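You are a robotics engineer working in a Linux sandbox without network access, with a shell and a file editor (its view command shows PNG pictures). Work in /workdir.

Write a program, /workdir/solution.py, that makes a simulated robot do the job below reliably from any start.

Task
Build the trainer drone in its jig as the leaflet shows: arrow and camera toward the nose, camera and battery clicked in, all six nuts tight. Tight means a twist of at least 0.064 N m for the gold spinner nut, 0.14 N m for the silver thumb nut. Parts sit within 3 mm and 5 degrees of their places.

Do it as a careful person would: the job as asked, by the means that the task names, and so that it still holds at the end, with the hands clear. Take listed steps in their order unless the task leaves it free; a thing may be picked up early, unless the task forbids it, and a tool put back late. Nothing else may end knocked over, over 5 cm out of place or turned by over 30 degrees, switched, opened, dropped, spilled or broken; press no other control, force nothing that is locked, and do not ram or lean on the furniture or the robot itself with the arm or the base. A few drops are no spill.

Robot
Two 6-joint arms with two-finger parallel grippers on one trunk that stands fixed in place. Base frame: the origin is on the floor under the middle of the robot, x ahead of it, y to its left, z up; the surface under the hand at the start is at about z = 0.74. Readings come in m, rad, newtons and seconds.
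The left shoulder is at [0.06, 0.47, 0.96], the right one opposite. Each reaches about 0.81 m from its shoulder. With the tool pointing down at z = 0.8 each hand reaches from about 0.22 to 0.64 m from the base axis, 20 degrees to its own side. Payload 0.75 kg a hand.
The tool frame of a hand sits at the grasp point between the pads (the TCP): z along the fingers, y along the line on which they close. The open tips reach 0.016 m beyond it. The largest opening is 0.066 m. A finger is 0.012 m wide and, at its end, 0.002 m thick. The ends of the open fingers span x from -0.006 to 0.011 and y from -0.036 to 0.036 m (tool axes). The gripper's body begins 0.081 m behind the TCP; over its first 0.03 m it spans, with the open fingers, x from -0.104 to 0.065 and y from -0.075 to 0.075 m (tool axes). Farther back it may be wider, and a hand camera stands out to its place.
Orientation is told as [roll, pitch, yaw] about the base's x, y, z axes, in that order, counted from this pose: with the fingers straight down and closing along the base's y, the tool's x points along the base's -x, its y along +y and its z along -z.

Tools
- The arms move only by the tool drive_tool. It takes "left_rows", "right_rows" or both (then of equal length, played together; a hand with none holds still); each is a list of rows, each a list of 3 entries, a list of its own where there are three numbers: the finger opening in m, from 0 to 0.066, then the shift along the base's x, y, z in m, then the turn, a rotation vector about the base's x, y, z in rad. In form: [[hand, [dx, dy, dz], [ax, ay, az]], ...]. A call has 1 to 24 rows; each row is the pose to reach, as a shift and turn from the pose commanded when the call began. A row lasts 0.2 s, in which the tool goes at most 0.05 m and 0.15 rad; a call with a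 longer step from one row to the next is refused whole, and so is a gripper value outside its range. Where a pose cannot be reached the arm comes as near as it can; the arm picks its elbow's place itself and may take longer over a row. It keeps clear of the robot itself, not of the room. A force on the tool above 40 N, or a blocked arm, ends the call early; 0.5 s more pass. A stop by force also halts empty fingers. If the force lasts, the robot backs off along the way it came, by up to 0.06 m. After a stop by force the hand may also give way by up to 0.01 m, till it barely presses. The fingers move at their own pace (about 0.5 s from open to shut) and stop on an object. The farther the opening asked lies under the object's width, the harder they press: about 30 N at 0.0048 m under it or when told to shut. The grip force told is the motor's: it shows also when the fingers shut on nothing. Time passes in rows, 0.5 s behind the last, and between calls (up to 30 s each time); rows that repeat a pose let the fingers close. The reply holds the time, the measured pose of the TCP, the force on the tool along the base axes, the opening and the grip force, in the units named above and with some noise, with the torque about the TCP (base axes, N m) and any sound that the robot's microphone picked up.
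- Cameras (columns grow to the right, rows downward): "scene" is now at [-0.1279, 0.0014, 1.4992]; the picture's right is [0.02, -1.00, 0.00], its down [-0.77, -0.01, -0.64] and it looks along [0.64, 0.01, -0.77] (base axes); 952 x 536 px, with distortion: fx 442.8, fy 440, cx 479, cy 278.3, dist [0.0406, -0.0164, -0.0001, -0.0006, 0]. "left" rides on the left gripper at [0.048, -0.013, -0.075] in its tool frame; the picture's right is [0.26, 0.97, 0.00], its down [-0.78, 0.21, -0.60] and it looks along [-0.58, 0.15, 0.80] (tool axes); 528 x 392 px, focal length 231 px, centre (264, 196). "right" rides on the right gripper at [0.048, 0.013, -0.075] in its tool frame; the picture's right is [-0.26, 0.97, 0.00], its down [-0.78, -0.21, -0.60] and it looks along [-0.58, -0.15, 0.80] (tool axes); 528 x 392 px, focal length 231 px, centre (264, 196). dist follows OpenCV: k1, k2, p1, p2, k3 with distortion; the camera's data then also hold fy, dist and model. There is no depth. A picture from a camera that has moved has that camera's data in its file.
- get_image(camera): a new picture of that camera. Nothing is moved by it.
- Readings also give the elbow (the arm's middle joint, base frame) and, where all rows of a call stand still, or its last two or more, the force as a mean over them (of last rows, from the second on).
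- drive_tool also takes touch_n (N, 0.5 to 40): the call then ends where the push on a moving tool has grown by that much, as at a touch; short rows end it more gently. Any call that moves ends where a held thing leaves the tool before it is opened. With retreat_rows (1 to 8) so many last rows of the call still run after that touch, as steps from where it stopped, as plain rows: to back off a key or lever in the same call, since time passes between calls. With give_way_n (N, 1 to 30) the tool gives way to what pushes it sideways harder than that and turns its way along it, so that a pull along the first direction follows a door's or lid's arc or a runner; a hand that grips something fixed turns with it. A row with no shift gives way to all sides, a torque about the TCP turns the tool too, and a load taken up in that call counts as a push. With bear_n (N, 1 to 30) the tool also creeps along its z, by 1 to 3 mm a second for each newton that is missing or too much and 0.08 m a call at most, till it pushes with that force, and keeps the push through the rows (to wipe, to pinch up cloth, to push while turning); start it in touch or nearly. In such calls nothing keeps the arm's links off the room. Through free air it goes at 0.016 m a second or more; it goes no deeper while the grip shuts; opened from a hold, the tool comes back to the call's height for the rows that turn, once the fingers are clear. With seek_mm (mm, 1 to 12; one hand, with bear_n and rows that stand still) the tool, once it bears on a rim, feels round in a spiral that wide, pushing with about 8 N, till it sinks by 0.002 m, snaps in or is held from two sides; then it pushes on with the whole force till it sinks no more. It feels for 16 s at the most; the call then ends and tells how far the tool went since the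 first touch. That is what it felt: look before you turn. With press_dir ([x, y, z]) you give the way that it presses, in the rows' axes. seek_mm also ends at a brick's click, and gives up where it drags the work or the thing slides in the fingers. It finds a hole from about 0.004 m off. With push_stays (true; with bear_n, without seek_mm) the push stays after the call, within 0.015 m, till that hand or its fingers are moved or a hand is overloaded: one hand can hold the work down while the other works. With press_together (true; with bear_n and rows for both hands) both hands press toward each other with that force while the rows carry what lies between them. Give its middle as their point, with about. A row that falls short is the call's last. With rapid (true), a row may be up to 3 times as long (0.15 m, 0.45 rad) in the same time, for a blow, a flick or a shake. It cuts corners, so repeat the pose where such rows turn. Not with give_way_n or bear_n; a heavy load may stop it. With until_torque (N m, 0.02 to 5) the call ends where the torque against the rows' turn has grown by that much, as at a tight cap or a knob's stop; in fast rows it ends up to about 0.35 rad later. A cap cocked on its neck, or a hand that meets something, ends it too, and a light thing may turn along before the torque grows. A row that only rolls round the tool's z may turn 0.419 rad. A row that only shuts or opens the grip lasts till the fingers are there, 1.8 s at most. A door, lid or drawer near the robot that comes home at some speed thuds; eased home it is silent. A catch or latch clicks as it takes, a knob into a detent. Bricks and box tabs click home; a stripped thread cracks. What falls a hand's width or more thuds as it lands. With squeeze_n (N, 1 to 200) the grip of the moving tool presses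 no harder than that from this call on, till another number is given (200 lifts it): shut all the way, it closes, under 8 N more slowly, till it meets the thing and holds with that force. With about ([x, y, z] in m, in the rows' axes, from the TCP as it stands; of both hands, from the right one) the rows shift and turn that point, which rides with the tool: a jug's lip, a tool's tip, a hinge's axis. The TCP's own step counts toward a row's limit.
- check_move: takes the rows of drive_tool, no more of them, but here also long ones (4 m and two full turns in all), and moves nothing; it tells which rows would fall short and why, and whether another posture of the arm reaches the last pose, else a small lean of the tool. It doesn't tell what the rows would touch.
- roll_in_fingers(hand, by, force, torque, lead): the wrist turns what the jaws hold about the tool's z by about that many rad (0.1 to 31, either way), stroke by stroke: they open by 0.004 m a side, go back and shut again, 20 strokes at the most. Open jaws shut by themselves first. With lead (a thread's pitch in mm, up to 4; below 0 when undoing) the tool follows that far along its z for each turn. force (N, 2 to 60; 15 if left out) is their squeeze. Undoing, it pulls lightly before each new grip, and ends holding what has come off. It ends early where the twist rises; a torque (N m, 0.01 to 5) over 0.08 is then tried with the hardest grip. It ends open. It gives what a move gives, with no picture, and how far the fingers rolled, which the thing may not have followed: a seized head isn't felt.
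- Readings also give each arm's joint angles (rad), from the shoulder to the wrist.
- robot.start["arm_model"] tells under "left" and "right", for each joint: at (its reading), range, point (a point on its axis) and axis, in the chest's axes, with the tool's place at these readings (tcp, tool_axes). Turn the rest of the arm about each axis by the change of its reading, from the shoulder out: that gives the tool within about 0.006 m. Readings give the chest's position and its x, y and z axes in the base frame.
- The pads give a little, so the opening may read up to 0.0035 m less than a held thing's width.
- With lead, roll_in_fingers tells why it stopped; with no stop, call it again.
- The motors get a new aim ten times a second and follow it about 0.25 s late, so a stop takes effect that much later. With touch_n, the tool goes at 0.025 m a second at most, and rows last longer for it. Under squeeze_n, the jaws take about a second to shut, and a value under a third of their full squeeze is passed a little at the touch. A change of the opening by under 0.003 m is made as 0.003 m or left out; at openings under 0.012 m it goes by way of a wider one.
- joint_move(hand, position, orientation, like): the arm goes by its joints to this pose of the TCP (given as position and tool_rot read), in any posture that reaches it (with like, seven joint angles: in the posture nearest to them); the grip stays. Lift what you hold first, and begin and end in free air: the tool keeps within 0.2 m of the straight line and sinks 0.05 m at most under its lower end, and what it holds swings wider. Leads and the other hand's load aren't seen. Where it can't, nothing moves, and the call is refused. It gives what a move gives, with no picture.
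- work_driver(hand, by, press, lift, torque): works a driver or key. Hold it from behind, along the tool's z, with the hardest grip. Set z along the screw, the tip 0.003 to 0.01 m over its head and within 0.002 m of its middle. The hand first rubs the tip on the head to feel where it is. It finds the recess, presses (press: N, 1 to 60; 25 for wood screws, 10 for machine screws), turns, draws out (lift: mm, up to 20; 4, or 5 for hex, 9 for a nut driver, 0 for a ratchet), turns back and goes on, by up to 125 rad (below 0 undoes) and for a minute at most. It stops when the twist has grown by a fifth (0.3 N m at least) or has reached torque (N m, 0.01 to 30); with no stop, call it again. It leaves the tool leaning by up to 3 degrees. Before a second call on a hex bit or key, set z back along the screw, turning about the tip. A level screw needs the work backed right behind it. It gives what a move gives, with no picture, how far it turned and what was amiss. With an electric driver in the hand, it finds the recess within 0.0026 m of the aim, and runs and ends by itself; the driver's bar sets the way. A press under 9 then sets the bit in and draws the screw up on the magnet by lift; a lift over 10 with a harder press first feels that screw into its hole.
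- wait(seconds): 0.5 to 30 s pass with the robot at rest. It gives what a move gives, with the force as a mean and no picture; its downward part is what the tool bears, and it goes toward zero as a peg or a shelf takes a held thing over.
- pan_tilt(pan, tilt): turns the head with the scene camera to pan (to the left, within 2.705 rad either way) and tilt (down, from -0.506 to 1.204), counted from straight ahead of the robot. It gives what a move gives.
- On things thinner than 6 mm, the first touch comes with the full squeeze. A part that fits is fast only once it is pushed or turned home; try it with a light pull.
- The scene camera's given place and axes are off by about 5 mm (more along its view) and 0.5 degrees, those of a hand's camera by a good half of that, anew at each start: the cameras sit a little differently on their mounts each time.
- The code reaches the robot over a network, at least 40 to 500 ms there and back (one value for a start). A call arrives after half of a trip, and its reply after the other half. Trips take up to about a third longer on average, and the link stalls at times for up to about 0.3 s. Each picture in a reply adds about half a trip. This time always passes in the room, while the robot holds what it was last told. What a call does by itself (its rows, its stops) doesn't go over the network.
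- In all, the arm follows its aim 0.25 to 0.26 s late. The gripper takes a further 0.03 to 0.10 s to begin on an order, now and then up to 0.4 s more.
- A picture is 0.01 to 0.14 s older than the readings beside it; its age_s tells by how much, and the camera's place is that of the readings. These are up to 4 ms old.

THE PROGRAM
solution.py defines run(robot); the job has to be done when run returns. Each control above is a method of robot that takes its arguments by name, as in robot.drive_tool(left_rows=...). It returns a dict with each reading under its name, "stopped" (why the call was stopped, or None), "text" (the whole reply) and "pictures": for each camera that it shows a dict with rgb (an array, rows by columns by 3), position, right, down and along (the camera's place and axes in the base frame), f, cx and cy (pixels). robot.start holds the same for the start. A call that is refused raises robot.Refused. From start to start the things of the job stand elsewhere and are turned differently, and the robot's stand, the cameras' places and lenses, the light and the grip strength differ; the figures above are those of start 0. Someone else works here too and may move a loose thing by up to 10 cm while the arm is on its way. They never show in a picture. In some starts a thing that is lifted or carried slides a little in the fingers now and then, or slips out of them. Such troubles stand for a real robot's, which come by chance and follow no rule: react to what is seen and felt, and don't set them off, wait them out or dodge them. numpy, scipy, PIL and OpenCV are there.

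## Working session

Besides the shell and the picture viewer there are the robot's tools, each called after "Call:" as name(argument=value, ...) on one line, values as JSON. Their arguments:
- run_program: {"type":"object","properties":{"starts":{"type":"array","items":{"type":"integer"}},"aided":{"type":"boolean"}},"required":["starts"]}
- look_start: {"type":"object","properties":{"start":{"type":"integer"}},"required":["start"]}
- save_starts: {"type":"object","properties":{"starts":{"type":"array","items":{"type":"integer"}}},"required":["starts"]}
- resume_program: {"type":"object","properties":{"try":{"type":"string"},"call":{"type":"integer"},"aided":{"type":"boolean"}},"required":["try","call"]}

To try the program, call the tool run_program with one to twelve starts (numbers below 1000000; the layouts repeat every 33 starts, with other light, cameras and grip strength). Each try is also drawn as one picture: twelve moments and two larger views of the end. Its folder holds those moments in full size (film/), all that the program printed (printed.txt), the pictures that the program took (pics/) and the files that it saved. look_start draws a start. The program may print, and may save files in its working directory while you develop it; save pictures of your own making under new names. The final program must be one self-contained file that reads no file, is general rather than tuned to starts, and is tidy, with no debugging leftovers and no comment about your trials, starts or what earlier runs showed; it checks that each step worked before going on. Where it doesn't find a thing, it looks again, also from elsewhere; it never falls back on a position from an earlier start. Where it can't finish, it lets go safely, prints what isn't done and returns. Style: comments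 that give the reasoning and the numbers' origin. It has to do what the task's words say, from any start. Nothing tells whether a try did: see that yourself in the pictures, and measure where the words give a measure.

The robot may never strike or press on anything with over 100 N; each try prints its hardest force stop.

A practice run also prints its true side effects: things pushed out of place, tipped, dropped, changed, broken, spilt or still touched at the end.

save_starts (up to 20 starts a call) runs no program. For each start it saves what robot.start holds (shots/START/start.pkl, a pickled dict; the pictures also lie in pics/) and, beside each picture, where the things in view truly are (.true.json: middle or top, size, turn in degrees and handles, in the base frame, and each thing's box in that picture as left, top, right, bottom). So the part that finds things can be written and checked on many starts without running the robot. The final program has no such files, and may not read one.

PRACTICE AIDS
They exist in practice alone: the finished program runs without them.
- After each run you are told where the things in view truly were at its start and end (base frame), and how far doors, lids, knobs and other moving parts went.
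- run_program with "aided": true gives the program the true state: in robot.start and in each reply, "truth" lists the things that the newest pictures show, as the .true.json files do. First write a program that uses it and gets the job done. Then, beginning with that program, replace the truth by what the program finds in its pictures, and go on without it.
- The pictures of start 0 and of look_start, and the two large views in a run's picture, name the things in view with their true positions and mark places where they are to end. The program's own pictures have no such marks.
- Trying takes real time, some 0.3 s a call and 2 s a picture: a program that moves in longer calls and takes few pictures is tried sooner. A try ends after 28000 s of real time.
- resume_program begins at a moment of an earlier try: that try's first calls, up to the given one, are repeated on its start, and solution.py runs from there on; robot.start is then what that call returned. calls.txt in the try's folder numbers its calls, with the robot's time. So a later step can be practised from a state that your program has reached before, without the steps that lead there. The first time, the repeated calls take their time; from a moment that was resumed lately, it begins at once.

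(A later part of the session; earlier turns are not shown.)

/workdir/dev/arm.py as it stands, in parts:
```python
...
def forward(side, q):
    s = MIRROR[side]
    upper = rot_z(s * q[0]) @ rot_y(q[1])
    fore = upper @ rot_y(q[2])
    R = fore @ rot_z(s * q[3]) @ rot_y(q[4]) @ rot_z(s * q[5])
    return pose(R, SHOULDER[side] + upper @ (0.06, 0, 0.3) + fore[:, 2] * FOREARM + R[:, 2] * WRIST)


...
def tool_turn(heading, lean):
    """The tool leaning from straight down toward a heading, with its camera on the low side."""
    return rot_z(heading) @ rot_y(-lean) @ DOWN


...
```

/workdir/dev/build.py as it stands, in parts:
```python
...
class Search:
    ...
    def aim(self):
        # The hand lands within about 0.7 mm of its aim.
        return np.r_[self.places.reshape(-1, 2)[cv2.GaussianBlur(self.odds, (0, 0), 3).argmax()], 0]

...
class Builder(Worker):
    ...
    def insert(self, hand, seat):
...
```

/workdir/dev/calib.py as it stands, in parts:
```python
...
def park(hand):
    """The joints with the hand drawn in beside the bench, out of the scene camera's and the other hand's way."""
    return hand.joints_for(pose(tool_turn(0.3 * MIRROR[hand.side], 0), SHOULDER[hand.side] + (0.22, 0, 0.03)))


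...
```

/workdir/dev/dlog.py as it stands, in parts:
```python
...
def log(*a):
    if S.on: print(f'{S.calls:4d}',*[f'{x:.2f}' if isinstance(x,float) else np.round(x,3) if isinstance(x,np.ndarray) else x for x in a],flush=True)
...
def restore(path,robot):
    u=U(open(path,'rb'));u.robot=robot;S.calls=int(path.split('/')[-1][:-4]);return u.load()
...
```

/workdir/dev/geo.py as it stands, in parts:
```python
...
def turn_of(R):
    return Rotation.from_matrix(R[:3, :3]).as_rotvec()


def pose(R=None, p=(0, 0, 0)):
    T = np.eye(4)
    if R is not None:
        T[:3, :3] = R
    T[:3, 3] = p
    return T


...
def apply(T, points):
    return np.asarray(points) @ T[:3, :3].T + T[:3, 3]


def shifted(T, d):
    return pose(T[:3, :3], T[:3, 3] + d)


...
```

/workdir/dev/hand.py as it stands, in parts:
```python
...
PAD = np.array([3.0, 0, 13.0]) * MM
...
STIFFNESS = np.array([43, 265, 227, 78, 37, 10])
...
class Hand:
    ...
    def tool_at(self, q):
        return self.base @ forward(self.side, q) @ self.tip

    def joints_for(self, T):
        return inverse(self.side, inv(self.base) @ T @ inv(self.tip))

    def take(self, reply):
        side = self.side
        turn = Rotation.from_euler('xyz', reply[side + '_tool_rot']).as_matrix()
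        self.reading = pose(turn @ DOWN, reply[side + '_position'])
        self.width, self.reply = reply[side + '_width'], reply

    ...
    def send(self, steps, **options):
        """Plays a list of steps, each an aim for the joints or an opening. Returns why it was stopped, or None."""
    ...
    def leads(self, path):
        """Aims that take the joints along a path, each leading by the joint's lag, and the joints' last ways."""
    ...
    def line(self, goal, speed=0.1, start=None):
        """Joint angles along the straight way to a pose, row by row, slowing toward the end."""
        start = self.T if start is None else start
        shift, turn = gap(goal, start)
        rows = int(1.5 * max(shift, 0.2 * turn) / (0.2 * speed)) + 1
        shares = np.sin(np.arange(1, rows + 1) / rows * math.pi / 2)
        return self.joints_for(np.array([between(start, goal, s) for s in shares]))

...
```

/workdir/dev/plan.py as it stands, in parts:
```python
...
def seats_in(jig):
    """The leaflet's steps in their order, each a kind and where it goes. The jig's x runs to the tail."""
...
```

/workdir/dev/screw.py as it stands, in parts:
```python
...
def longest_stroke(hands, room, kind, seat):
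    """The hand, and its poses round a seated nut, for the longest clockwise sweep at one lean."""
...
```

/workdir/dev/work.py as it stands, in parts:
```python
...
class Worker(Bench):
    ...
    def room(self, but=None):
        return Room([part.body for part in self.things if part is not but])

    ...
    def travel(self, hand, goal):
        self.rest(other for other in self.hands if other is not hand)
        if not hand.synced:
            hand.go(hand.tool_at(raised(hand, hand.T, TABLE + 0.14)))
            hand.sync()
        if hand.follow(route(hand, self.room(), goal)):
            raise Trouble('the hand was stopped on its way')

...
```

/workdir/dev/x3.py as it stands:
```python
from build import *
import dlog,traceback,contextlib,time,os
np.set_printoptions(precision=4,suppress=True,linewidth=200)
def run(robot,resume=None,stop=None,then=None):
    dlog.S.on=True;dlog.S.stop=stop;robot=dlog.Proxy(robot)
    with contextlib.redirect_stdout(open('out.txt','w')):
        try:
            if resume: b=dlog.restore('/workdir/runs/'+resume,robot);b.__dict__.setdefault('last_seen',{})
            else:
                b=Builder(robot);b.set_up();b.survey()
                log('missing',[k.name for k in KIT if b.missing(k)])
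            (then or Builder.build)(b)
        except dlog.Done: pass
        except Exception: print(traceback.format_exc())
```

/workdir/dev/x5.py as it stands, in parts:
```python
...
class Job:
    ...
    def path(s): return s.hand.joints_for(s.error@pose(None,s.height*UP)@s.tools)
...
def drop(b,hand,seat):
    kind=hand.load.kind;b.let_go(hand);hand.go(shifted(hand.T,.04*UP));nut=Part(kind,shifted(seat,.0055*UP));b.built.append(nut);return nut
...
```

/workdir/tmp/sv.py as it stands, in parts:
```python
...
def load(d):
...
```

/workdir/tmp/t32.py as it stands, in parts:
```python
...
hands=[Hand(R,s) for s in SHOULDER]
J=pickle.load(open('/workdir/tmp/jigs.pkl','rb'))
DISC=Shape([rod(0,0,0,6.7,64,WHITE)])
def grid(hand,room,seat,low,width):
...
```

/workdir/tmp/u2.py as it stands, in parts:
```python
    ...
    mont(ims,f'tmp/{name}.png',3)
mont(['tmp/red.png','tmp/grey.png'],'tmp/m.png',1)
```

```bash
cd /workdir; cat runs/019_start0/out.txt | cut -c1-170
```

```text
 422 fr [ 3.052 30.85  -4.779 -0.283  7.78  -0.226] sag [ 0.    32.632  5.    -1.     0.5    0.   ] [[ 0.     0.     0.     0.     0.     0.   ]
 [-0.552 -8.315  9.779  2.283 -3.28   2.426]
 [-0.969 -7.606 11.595  3.074 -5.901  2.963]]
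 423 idle 1.0 [-0.4 -1.1 14.8  1.1 -7.3 -1. ]
 424     2.2 [-0.5 -1.5 15.1  1.1 -7.3 -1.1]
 425     3.4 [-0.4 -2.  15.7  1.1 -7.4 -1. ]
 426     5.1 [-0.6 -2.3 16.   1.2 -7.3 -1.2]
 427     7.8 [-0.2 -3.5 18.   1.2 -8.1 -1.2]
 428     12.4 [-0.6 -4.1 15.6  0.6 -5.2 -0.2]
 429     21.1 [-0.4 -6.5 17.9  1.1 -7.7 -1.1]
 430 +.8 0.9 [ 0.9 -7.1 18.6 -4.  -4.4  5.3]
 431     2.1 [ 0.5 -6.  16.8 -2.3 -2.1  4.2]
 432     3.3 [ 0.7 -5.2 15.3 -2.1 -1.2  3.5]
 433     5.0 [ 0.9 -5.2 15.8 -2.  -1.8  3.6]
 434     7.7 [ 1.2 -5.1 16.3 -2.  -2.5  3.6]
 435     12.4 [ 2.4 -4.3 15.9 -5.2 -2.6  6.3]
 436     21.0 [ 1.7 -2.7 18.7 -1.  -4.3  0.3]
 437 -.4 0.9 [  0.8  -3.   18.8   1.5 -10.7   0.1]
 438     2.1 [ -0.5  -3.8  19.2   3.  -10.5  -1.8]
 439     3.3 [ -0.3  -5.2  20.9   1.8 -12.1  -1.8]
 440     5.0 [ -0.7  -5.7  20.6   1.7 -11.1  -1.8]
 441     7.7 [ -1.5  -6.2  18.8   3.4 -10.   -2.8]
 442     12.4 [ -2.   -9.5  21.9   3.8 -12.6  -3.2]
 443     21.1 [ -1.8 -14.   23.8   2.7 -14.8  -0.7]
 444 +3 1.1 [ 7.  59.2  8.2 -2.8 12.1 -2. ]
 445     2.3 [ 6.6 62.1  2.6  1.6 19.2 -6. ]
 446     3.5 [ 6.6 61.9  2.5  1.5 19.4 -5.9]
 447     5.2 [ 6.8 62.8  0.8  1.2 20.1 -5.4]
 448     7.8 [ 6.7 63.9 -1.2  1.  21.  -5. ]
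 449     12.5 [ 6.9 65.2 -2.7  0.9 21.1 -4.7]
 450     21.2 [ 6.1 67.4 -4.3  3.  22.3 -6.9]
 451 -3 1.3 [-10.7 -82.9  35.5   2.4 -25.3  -3.1]
 452     2.5 [-10.8 -83.7  34.3   1.9 -23.4  -2.4]
 453     3.7 [-11.  -84.9  35.1   3.9 -25.7  -3.3]
 454     5.4 [-11.  -86.3  34.1   3.  -25.2  -2.8]
 455     8.1 [-11.5 -87.6  32.3   3.1 -24.7  -2.9]
 456     12.8 [-12.3 -89.7  30.    4.1 -23.4  -3.4]
 457     21.5 [-13.2 -93.4  28.5   5.5 -22.3  -4.5]
 458 start [  0.8 -12.4  36.   -2.  -15.9  -8.4] [-1.7 -1.3 -4.1]
 459 rep0 1.0 [ -1.7 -24.6  37.6   3.1 -13.5  12. ] [-1.1 -1.6  2.9]
 460 rep0 1.0 [  0.5 -36.1  40.6  -1.9 -13.   -5.9] [-1.2 -1.1  9.3]
 461 rep1 1.0 [  1.4 -14.7  39.5   0.2 -14.9  10.3] [-2.6 -1.1 -3.7]
 462 rep1 1.0 [  0.8 -12.7  15.8  -3.5  -3.4   1.2] [-0.9 -0.7  2.4]
 463 rep2 1.0 [  2.2 -10.   37.2  -3.4 -14.5  13.1] [-2.4 -1.2 -5.5]
 464 rep2 1.0 [-0.1 -2.5 28.9  1.9 -9.  -7.1] [-2.6 -1.5 -7.8]
 465 rep0 1.0 [ -2.1 -22.2   4.4   3.7   4.9   1.6] [ 0.4 -0.7 12.1]
 466 rep0 1.0 [  1.2 -38.4  50.7  -0.1 -20.7  -9.1] [-1.6 -0.7  7.7]
 467 rep1 1.0 [ 0.4 -7.  29.4  1.6 -7.5  9.6] [-2.5 -1.8 -5.5]
 468 rep1 1.0 [  0.8 -13.8  24.6  -2.9  -7.9  -0.7] [-1.3 -1.   0.3]
 469 rep2 1.0 [  0.7 -14.4  44.4  -2.2 -18.1  16.3] [-2.1 -1.9 -5.2]
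 470 rep2 1.0 [ 1.8 -8.5  6.6 -4.6 -0.3  2.7] [-0.6 -0.1  2.7]
```

```bash
cd /workdir/dev; cat >> x5.py <<'E'
def data(b):
    import pickle
    S=seats_in(b.jig);nut=drop(b,b.move.hand,S[9][1]);D=[];rng=np.random.default_rng(1);hand=b.move.hand;hand.trim[:]=0
    def mv(tag,path,rep,idle):
        q0=hand.q;a,way=hand.leads(np.vstack([q0,path]));a=a+[a[-1]]*rep+[hand.idle(path[-1])]*idle;hand.send(a);r=hand.reply
        D.append(dict(tag=tag,q0=q0,goal=path[-1],way=way,aim=a[-1],q=hand.q,rep=rep,idle=idle,w=np.r_[r[hand.side+'_wrist_force'],r[hand.side+'_ft_torque']],off=hand.offsets,side=hand.side,e=apply(hand.T,PAD)-apply(hand.tool_at(path[-1]),PAD)))
    for d,lean in ((.69,.7),(.65,.62),(.6,.5),(.5,.3),(.38,0)):
        R=tool_turn(.5,lean);G=pose(R,SHOULDER['right']*(1,1,0)+(d*math.cos(.3),d*math.sin(.3),.83)-R@PAD)
        b.travel(hand,shifted(G,.02*UP));hand.trim[:]=0
        for k in range(5):
            for rep,idle in ((2,1),(1,0),(2,0)):
                g=shifted(G,np.r_[rng.normal(size=2)*.001,0])
                mv(('up',d),hand.line(shifted(g,.015*UP),.04),rep,idle);mv(('down',d),hand.line(g,.04),rep,idle)
    hand,tools=longest_stroke(b.hands,b.room(nut),nut.kind,S[9][1]);tools=pose(None,.06*UP)@tools;Q=hand.joints_for(tools[::2]);b.travel(hand,tools[0]);hand.trim[:]=0
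    for k in range(5):
        for rep,idle in ((2,1),(1,0),(2,0)):
            mv(('fwd',0),Q[1:],rep,idle);mv(('back',0),Q[-2::-1],rep,idle)
    pickle.dump(D,open('D.pkl','wb'))
E
cat > ../solution.py <<'E'
import sys;sys.path.insert(0,'/workdir/dev')
import x3,x5
def run(robot): x3.run(robot,'014_start0/marks/418.pkl',then=x5.data)
E
cat > ../tmp/t33.py <<'E'
import sys;sys.path.insert(0,'/workdir/dev')
from hand import *
import pickle
np.set_printoptions(precision=1,suppress=True,linewidth=200)
D=pickle.load(open(sys.argv[1],'rb'))
def jac(side,q):
    T=forward(side,q);J=[]
    for s in np.eye(6):
        U=forward(side,q+1e-5*s);J.append(np.r_[U[:3,3]-T[:3,3],turn_of(U[:3,:3]@T[:3,:3].T)]/1e-5)
    return np.array(J).T
for d in D:
    d['tau']=jac(d['side'],d['q']-d['off']).T@d['w'];d['held']=d['tau']/STIFFNESS
if __name__=='__main__':
  for tag in dict.fromkeys(d['tag'] for d in D):
    for v in dict.fromkeys((d['rep'],d['idle']) for d in D):
        X=[d for d in D if d['tag']==tag and (d['rep'],d['idle'])==v]
        e=np.array([d['e'] for d in X])*1e3;dq=np.array([d['q']-d['goal'] for d in X])*1e3
        print(tag,v,'el %.2f'%X[0]['goal'][2],'e',e.mean(0),'sd',e.std(0,ddof=1),'dq',dq.mean(0),dq.std(0,ddof=1)[1:3])
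E
```

```text
(no output)
```

Call:
resume_program(try="014_start0", call=418)

```text
start 0: the program ran to its end; ended at 1368 s after 189 calls; force stops 0; side effects: none; picture: runs/020_start0/film.png
truly, at the start (base frame, m): bottom plate middle [0.665, -0.165, 0.767], turned -176.0 degrees; red motor arm middle [0.364, -0.246, 0.76], turned -1.0 degrees; red motor arm middle [0.363, -0.144, 0.76], turned 82.0 degrees; grey motor arm middle [0.422, -0.346, 0.76], turned 76.0 degrees; grey motor arm middle [0.367, -0.516, 0.76], turned 72.0 degrees; clamp plate middle [0.533, -0.26, 0.765], turned -58.0 degrees; autopilot board middle [0.345, -0.029, 0.748], turned -146.0 degrees; battery plate middle [0.642, -0.459, 0.751], turned -84.0 degrees; white propeller middle [0.454, 0.327, 0.764], turned 0.0 degrees; blue propeller middle [0.586, 0.329, 0.764], turned 0.0 degrees; white propeller middle [0.454, 0.191, 0.764], turned 0.0 degrees; blue propeller middle [0.573, 0.205, 0.75], turned 6.0 degrees; yellow camera middle [0.354, 0.054, 0.751], turned 157.0 degrees; silver thumb nut middle [0.408, 0.092, 0.746], turned 147.0 degrees; silver thumb nut middle [0.523, 0.429, 0.746], turned -35.0 degrees; trainer battery middle [0.323, -0.381, 0.756], turned 45.0 degrees
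truly, at the end (base frame, m): bottom plate middle [0.493, -0.05, 0.791], turned -90.0 degrees; red motor arm middle [0.452, -0.103, 0.787], turned -135.0 degrees; red motor arm middle [0.453, 0.005, 0.787], turned 133.0 degrees; grey motor arm middle [0.559, 0.001, 0.787], turned 43.0 degrees; grey motor arm middle [0.557, -0.103, 0.787], turned -45.0 degrees; clamp plate middle [0.505, -0.05, 0.787], turned -90.0 degrees; battery plate middle [0.505, -0.05, 0.808], turned -90.0 degrees; white propeller middle [0.454, 0.327, 0.764], turned 0.0 degrees; blue propeller middle [0.586, 0.329, 0.764], turned 0.0 degrees; white propeller middle [0.454, 0.191, 0.764], turned 0.0 degrees; blue propeller middle [0.573, 0.205, 0.75], turned 6.0 degrees; yellow camera middle [0.426, -0.05, 0.781], turned -90.0 degrees; silver thumb nut middle [0.557, -0.05, 0.817], turned 131.0 degrees; silver thumb nut middle [0.523, 0.429, 0.746], turned -35.0 degrees; trainer battery middle [0.323, -0.381, 0.756], turned 45.0 degrees; gold spinner nut middle [0.356, 0.126, 0.747], turned 30.0 degrees
```

```bash
cd /workdir; tail -5 runs/020_start0/out.txt | cut -c1-170; python tmp/t33.py runs/020_start0/D.pkl
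```

```text
('up', 0.69) (2, 1) el 0.99 e [-1.2 -1.5  1.3] sd [0.5 1.2 1.2] dq [-1.6 -9.2 13.9  1.9 -5.8 -0.7] [1.7 3. ]
('up', 0.69) (1, 0) el 1.00 e [-2.3 -0.9 -0.5] sd [0.3 0.4 0.9] dq [-0.9 -6.7 12.   2.7  1.  -1.5] [2.5 3.7]
('up', 0.69) (2, 0) el 0.99 e [-2.1 -1.1  0.1] sd [0.4 0.5 0.4] dq [-1.5 -7.6 12.5  4.1  0.4 -3.7] [1.  3.8]
('down', 0.69) (2, 1) el 1.00 e [-1.1 -0.5  2.9] sd [0.6 0.6 1.9] dq [ -1.  -10.4  11.6   5.8  -2.8  -4.8] [3.9 3.7]
('down', 0.69) (1, 0) el 1.01 e [-1.  -0.4  1.5] sd [0.9 0.5 1.6] dq [-1.2 -5.9  5.7  4.6  2.5 -2.2] [2.5 7.1]
('down', 0.69) (2, 0) el 1.00 e [-0.5 -0.8  3.3] sd [1.5 0.4 2.6] dq [-1.5 -8.2  5.   2.3  2.9  1.5] [1.3 5.6]
('up', 0.65) (2, 1) el 1.18 e [-2.1 -1.2  0.4] sd [0.5 1.1 1.3] dq [-1.  -7.5 11.7  0.7 -0.8 -0.4] [3.2 2.8]
('up', 0.65) (1, 0) el 1.19 e [-1.9 -1.5  0.7] sd [1.  0.3 0.8] dq [-2.2 -6.3  6.8  1.9  5.8 -0. ] [3.5 6.5]
('up', 0.65) (2, 0) el 1.19 e [-1.  -0.8  1.4] sd [1.  1.  1.2] dq [-1.2 -5.6  5.2  1.1  2.1  1.5] [3.  5.3]
('down', 0.65) (2, 1) el 1.19 e [-0.7 -0.6  2.8] sd [0.6 0.5 1.2] dq [-1.  -7.9  5.6  1.4  1.3  1.6] [2.2 2. ]
('down', 0.65) (1, 0) el 1.20 e [-1.3 -1.1  2.1] sd [0.8 0.2 1.1] dq [-2.5 -7.8  7.   5.9  3.6 -2.2] [2.1 5.5]
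('down', 0.65) (2, 0) el 1.20 e [-1.2 -0.7  2.4] sd [0.8 0.9 1.4] dq [-1.2 -8.5  7.8  3.8  0.8 -0.9] [3.  4.9]
('up', 0.6) (2, 1) el 1.36 e [-0.9 -2.   1.2] sd [0.4 0.3 0.7] dq [-2.6 -6.   6.4 -1.7  0.3  2.3] [0.2 2.8]
('up', 0.6) (1, 0) el 1.37 e [-1.7 -1.3  0.9] sd [0.4 0.2 0.4] dq [-1.4 -6.2  6.8 -0.9  3.1  3. ] [1.7 3.4]
('up', 0.6) (2, 0) el 1.36 e [-0.9 -0.8  1.9] sd [1.2 0.9 0.7] dq [-1.8 -6.1  4.   3.1  3.2 -1.2] [0.7 1.9]
('down', 0.6) (2, 1) el 1.38 e [-1.4 -1.4  1.8] sd [1.  0.5 1.2] dq [-1.3 -8.   7.8 -1.5  1.1  2.4] [2.  3.4]
('down', 0.6) (1, 0) el 1.38 e [-0.5 -0.6  1.8] sd [0.8 0.6 0.8] dq [-0.9 -5.5  4.   0.9  0.2  2.1] [2.5 5.2]
('down', 0.6) (2, 0) el 1.38 e [-0.7 -1.1  2.1] sd [0.4 0.5 1.3] dq [-1.7 -7.1  6.1  0.9 -0.5  1.7] [3.  4.1]
('up', 0.5) (2, 1) el 1.67 e [-1.2 -1.   1.5] sd [0.5 0.5 0.8] dq [-2.4 -5.8  3.8  3.5  3.7 -1.2] [1.6 3.4]
('up', 0.5) (1, 0) el 1.68 e [-1.3 -1.1  1. ] sd [0.4 0.7 0.5] dq [-2.2 -6.1  6.5  2.8 -0.4 -1.1] [3.6 7.3]
('up', 0.5) (2, 0) el 1.67 e [-1.4 -1.5  1. ] sd [0.4 1.1 0.5] dq [-2.5 -5.4  4.7  0.3  3.4  0.7] [1.7 1.6]
('down', 0.5) (2, 1) el 1.68 e [-0.1 -0.9  2.4] sd [0.6 0.4 0.5] dq [-2.  -6.7  2.6  1.2  1.2  0.5] [1.  2.7]
('down', 0.5) (1, 0) el 1.69 e [-0.6 -0.6  2.3] sd [0.5 0.3 0.7] dq [-1.7 -5.7  0.4  2.   6.6 -0.8] [2.  4.1]
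('down', 0.5) (2, 0) el 1.69 e [-0.1 -1.   2.5] sd [0.4 0.6 0.6] dq [-1.2 -6.3  1.6 -2.5  2.6  3.6] [2.  3.8]
('up', 0.38) (2, 1) el 1.92 e [-1.  -1.2  0.8] sd [1.4 0.4 0.8] dq [-1.9 -5.8  5.7 -0.6 -1.2  0.1] [1.9 3.4]
('up', 0.38) (1, 0) el 1.94 e [-1.2 -1.6  0.7] sd [0.8 0.6 0.3] dq [-2.4 -6.6  7.3 -1.6 -2.   0.8] [0.9 2.1]
('up', 0.38) (2, 0) el 1.92 e [-1.1 -1.3  0.6] sd [0.9 0.6 0.3] dq [-1.6 -4.5  4.7 -1.7  0.7  1.1] [3.1 4.4]
('down', 0.38) (2, 1) el 1.94 e [-0.3 -0.8  1.8] sd [0.3 0.5 0.4] dq [-2.1 -7.1  3.5  0.4  0.   0. ] [1.5 1.3]
('down', 0.38) (1, 0) el 1.95 e [-0.6 -0.8  1.6] sd [0.4 0.8 0.6] dq [-1.3 -6.8  4.  -0.6  0.3  1.5] [2.7 2.8]
('down', 0.38) (2, 0) el 1.93 e [-0.  -0.8  1.9] sd [0.3 0.5 0.4] dq [-1.6 -6.8  2.9 -1.1 -0.   2.1] [2.1 1.7]
('fwd', 0) (2, 1) el 0.47 e [-1.3 -1.4  1.7] sd [0.3 0.5 1.1] dq [ -1.3 -20.6  33.3   3.6 -11.1   7.7] [3.1 7.2]
('fwd', 0) (1, 0) el 0.47 e [-1.8 -1.7  0.2] sd [0.3 0.3 0.3] dq [ -0.8 -23.1  42.9   2.5 -15.6  10.6] [ 5.9 11. ]
('fwd', 0) (2, 0) el 0.47 e [-2.1 -1.3  0.3] sd [0.4 0.5 0.2] dq [  0.5 -18.9  34.8   1.3 -10.4  12.3] [ 5.1 10.1]
('back', 0) (2, 1) el 0.48 e [-0.5 -1.9  2.8] sd [0.9 0.6 3.5] dq [ -1.4 -21.9  33.2  -1.  -12.   -3.5] [ 6.7 16.3]
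('back', 0) (1, 0) el 0.48 e [-1.5 -2.4 -2. ] sd [0.6 0.6 1.8] dq [ -1.2 -10.   23.9  -2.5  -3.4   0.2] [ 6.3 11.5]
('back', 0) (2, 0) el 0.48 e [-1.3 -2.   0.5] sd [0.8 0.3 0.3] dq [ -0.7 -18.3  33.   -1.6 -10.1  -2.7] [ 7.3 14.3]
```

```bash
cd /workdir; cat > tmp/t34.py <<'E'
import sys;sys.path.insert(0,'/workdir/tmp')
from t33 import *
import matplotlib;matplotlib.use('Agg');import matplotlib.pyplot as plt
f,a=plt.subplots(2,3,figsize=(15,8))
for j in range(6):
    x=np.array([d['tau'][j] for d in D]);y=np.array([d['q'][j]-d['aim'][j] for d in D])*1e3;c=[d['tag'][1] for d in D]
    a.flat[j].scatter(x,y,c=c,s=10);a.flat[j].set_title(str(j));a.flat[j].grid()
plt.tight_layout();plt.savefig('tmp/m.png',dpi=80)
E
python tmp/t34.py runs/020_start0/D.pkl
```

```text
Traceback (most recent call last):
  File "/workdir/tmp/t34.py", line 3, in <module>
    import matplotlib;matplotlib.use('Agg');import matplotlib.pyplot as plt
    ^^^^^^^^^^^^^^^^^
ModuleNotFoundError: No module named 'matplotlib'
```

View /workdir/tmp/m.png

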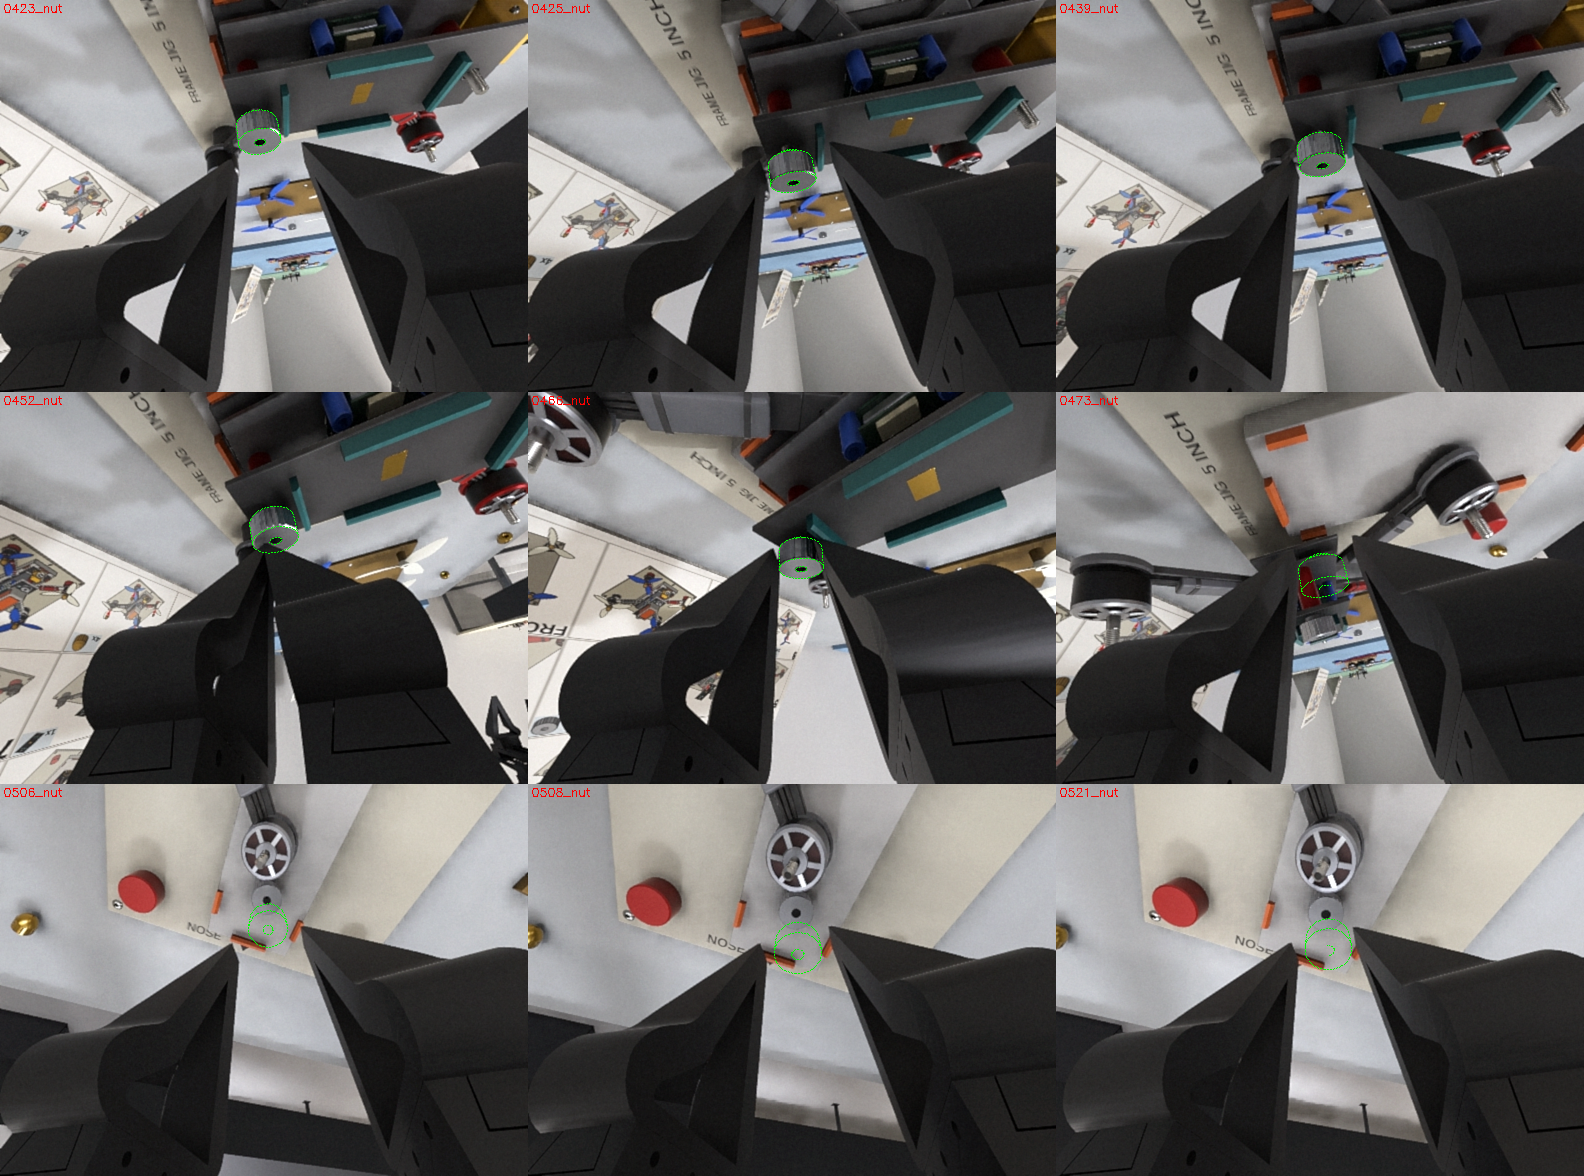

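```bash
cd /workdir; cat > tmp/plot.py <<'E'
import numpy as np,cv2
COL=[(200,0,0),(0,140,0),(0,0,220),(0,150,200),(180,0,180),(150,150,0),(0,0,0)]
def sc(x,y,c=None,t='',W=400,H=300):
    im=np.full((H,W,3),255,np.uint8);x=np.asarray(x,float);y=np.asarray(y,float);u=sorted(set(c)) if c is not None else [0];c=[0]*len(x) if c is None else c
    X=lambda v:int(40+(v-x.min())/(np.ptp(x)+1e-12)*(W-50));Y=lambda v:int(H-25-(v-y.min())/(np.ptp(y)+1e-12)*(H-45))
    for k in np.linspace(0,1,5):
        a=x.min()+k*np.ptp(x);b=y.min()+k*np.ptp(y)
        cv2.line(im,(X(a),20),(X(a),H-25),(220,)*3);cv2.line(im,(40,Y(b)),(W-10,Y(b)),(220,)*3)
        cv2.putText(im,f'{a:.3g}',(X(a)-18,H-8),0,.35,(0,0,0));cv2.putText(im,f'{b:.3g}',(1,Y(b)+4),0,.35,(0,0,0))
    for a,b,k in zip(x,y,c): cv2.circle(im,(X(a),Y(b)),2,COL[u.index(k)%7],-1)
    cv2.putText(im,t,(60,14),0,.45,(0,0,0));return im
def save(ims,cols):
    ims=ims+[ims[0]*0+255]*(-len(ims)%cols);cv2.imwrite('/workdir/tmp/m.png',np.vstack([np.hstack(ims[i:i+cols]) for i in range(0,len(ims),cols)]))
E
cat > tmp/t34.py <<'E'
import sys;sys.path.insert(0,'/workdir/tmp')
from t33 import *
from plot import *
save([sc([d['tau'][j] for d in D],[(d['q'][j]-d['aim'][j])*1e3 for d in D],[d['tag'][1] for d in D],str(j)) for j in range(6)],3)
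E
python tmp/t34.py runs/020_start0/D.pkl
```

```text
(no output)
```

View /workdir/tmp/m.png

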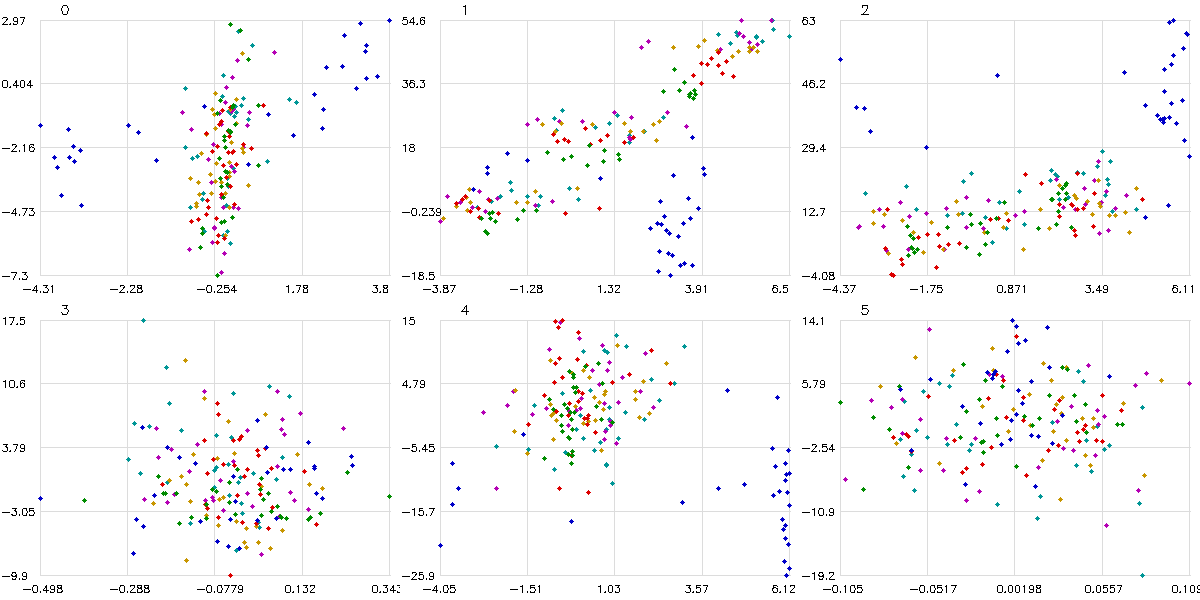

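```bash
cd /workdir/dev; cat >> x5.py <<'E'
def taus(b):
    hand=b.hands[0];q=park(hand);q[4]=1.2
    for j in range(6):
        out=[]
        for s in (1,-1,1,-1):
            g=q.copy();g[j]+=s*(.2 if j not in(0,1,2) else .15);T=forward(hand.side,g-hand.offsets)
            if s==1 and not out:
                g0=q.copy();g0[j]-=(g-q)[j];hand.send([g0]*4)
            r=b.robot.drive_tool(left_rows=[[.066,(T[:3,3]-hand.aim[:3,3]).tolist(),turn_of(T[:3,:3]@hand.aim[:3,:3].T).tolist()]],rapid=True);hand.aim=T
            t0=r['clock'];hand.take(r);a=hand.q[j];hand.take(b.robot.wait(seconds=.5));out.append(s*(hand.q[j]-a)*1e3)
        log(j,np.array(out))
E
cat > ../solution.py <<'E'
import sys;sys.path.insert(0,'/workdir/dev')
import x3,x5
def run(robot): x3.run(robot,'014_start0/marks/418.pkl',then=x5.taus)
E
cd ..; python - <<'E'
import sys;sys.path.insert(0,'/workdir/dev')
import glob,pickle,numpy as np
from build import *
import dlog
np.set_printoptions(precision=1,suppress=True,linewidth=200)
for f in sorted(glob.glob('runs/01[01]_start*/marks/*.pkl'))[:10]:
    try:
        b=dlog.restore(f,None);print(f,[ (h.trim[1:,1]*1e3) for h in b.hands])
    except Exception as e: print(f,e)
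E
ls runs/010_start5
```

```text
runs/011_start0/marks/109.pkl [array([-7.7, -5. ]), array([-2. , -2.6])]
runs/011_start0/marks/123.pkl [array([-7.7, -5. ]), array([-2.7, -0.5])]
runs/011_start0/marks/146.pkl [array([-4.8, -2.1]), array([-1.7, -3.2])]
runs/011_start0/marks/165.pkl [array([-3.3,  0.6]), array([-1.7, -3.2])]
runs/011_start0/marks/181.pkl [array([-3.3, -2.3]), array([-2.6, -2.8])]
runs/011_start0/marks/201.pkl [array([-3.3, -2.3]), array([-1. , -3.5])]
runs/011_start0/marks/73.pkl [array([-7.7, -5. ]), array([-5.1, -7.3])]
runs/011_start0/marks/89.pkl [array([-7.7, -5. ]), array([-4.1, -5.8])]
calls.txt
d.pkl
film
film.png
out.txt
pics
printed.txt
solution.py
world.pkl
```

Call:
resume_program(try="014_start0", call=418)

```text
start 0: the program ran to its end; ended at 983 s after 54 calls; force stops 0; side effects: tq nut is still touched; picture: runs/021_start0/film.png
truly, at the start (base frame, m): bottom plate middle [0.665, -0.165, 0.767], turned -176.0 degrees; red motor arm middle [0.364, -0.246, 0.76], turned -1.0 degrees; red motor arm middle [0.363, -0.144, 0.76], turned 82.0 degrees; grey motor arm middle [0.422, -0.346, 0.76], turned 76.0 degrees; grey motor arm middle [0.367, -0.516, 0.76], turned 72.0 degrees; clamp plate middle [0.533, -0.26, 0.765], turned -58.0 degrees; autopilot board middle [0.345, -0.029, 0.748], turned -146.0 degrees; battery plate middle [0.642, -0.459, 0.751], turned -84.0 degrees; white propeller middle [0.454, 0.327, 0.764], turned 0.0 degrees; blue propeller middle [0.586, 0.329, 0.764], turned 0.0 degrees; white propeller middle [0.454, 0.191, 0.764], turned 0.0 degrees; blue propeller middle [0.573, 0.205, 0.75], turned 6.0 degrees; yellow camera middle [0.354, 0.054, 0.751], turned 157.0 degrees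; silver thumb nut middle [0.408, 0.092, 0.746], turned 147.0 degrees; silver thumb nut middle [0.523, 0.429, 0.746], turned -35.0 degrees; trainer battery middle [0.323, -0.381, 0.756], turned 45.0 degrees
truly, at the end (base frame, m): bottom plate middle [0.492, -0.05, 0.792], turned -90.0 degrees; red motor arm middle [0.452, -0.103, 0.788], turned -135.0 degrees; red motor arm middle [0.453, 0.004, 0.788], turned 133.0 degrees; grey motor arm middle [0.558, 0.002, 0.789], turned 43.0 degrees; grey motor arm middle [0.557, -0.104, 0.789], turned -45.0 degrees; clamp plate middle [0.504, -0.05, 0.79], turned -90.0 degrees; battery plate middle [0.503, -0.05, 0.81], turned -90.0 degrees; white propeller middle [0.454, 0.327, 0.764], turned 0.0 degrees; blue propeller middle [0.586, 0.329, 0.764], turned 0.0 degrees; white propeller middle [0.454, 0.191, 0.764], turned 0.0 degrees; blue propeller middle [0.573, 0.205, 0.75], turned 6.0 degrees; yellow camera middle [0.426, -0.05, 0.781], turned -90.0 degrees; silver thumb nut middle [0.556, -0.05, 0.819], turned 131.0 degrees; silver thumb nut middle [0.523, 0.429, 0.746], turned -35.0 degrees; trainer battery middle [0.323, -0.381, 0.756], turned 45.0 degrees; gold spinner nut middle [0.356, 0.126, 0.747], turned 30.0 degrees
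```

```bash
cd /workdir; cat runs/021_start0/out.txt | cut -c1-170; head -12 runs/021_start0/calls.txt | tail -3; tail -8 runs/021_start0/calls.txt
```

```text
 427 0 [10.903 13.681 12.22  12.785]
 436 1 [12.12   5.342 10.768  8.29 ]
 445 2 [13.379 13.611 13.22  12.561]
 454 3 [16.708 -1.124 15.261 13.9  ]
 463 4 [14.664 11.692 14.385 12.672]
 472 5 [13.15   4.672  8.533  7.009]
10 19.0 s get_image
11 24.0 s drive_tool
12 24.2 s get_image
465 975.5 s drive_tool
466 976.7 s wait
467 977.6 s drive_tool
468 978.8 s wait
469 979.7 s drive_tool
470 980.9 s wait
471 981.8 s drive_tool
472 983.1 s wait
```

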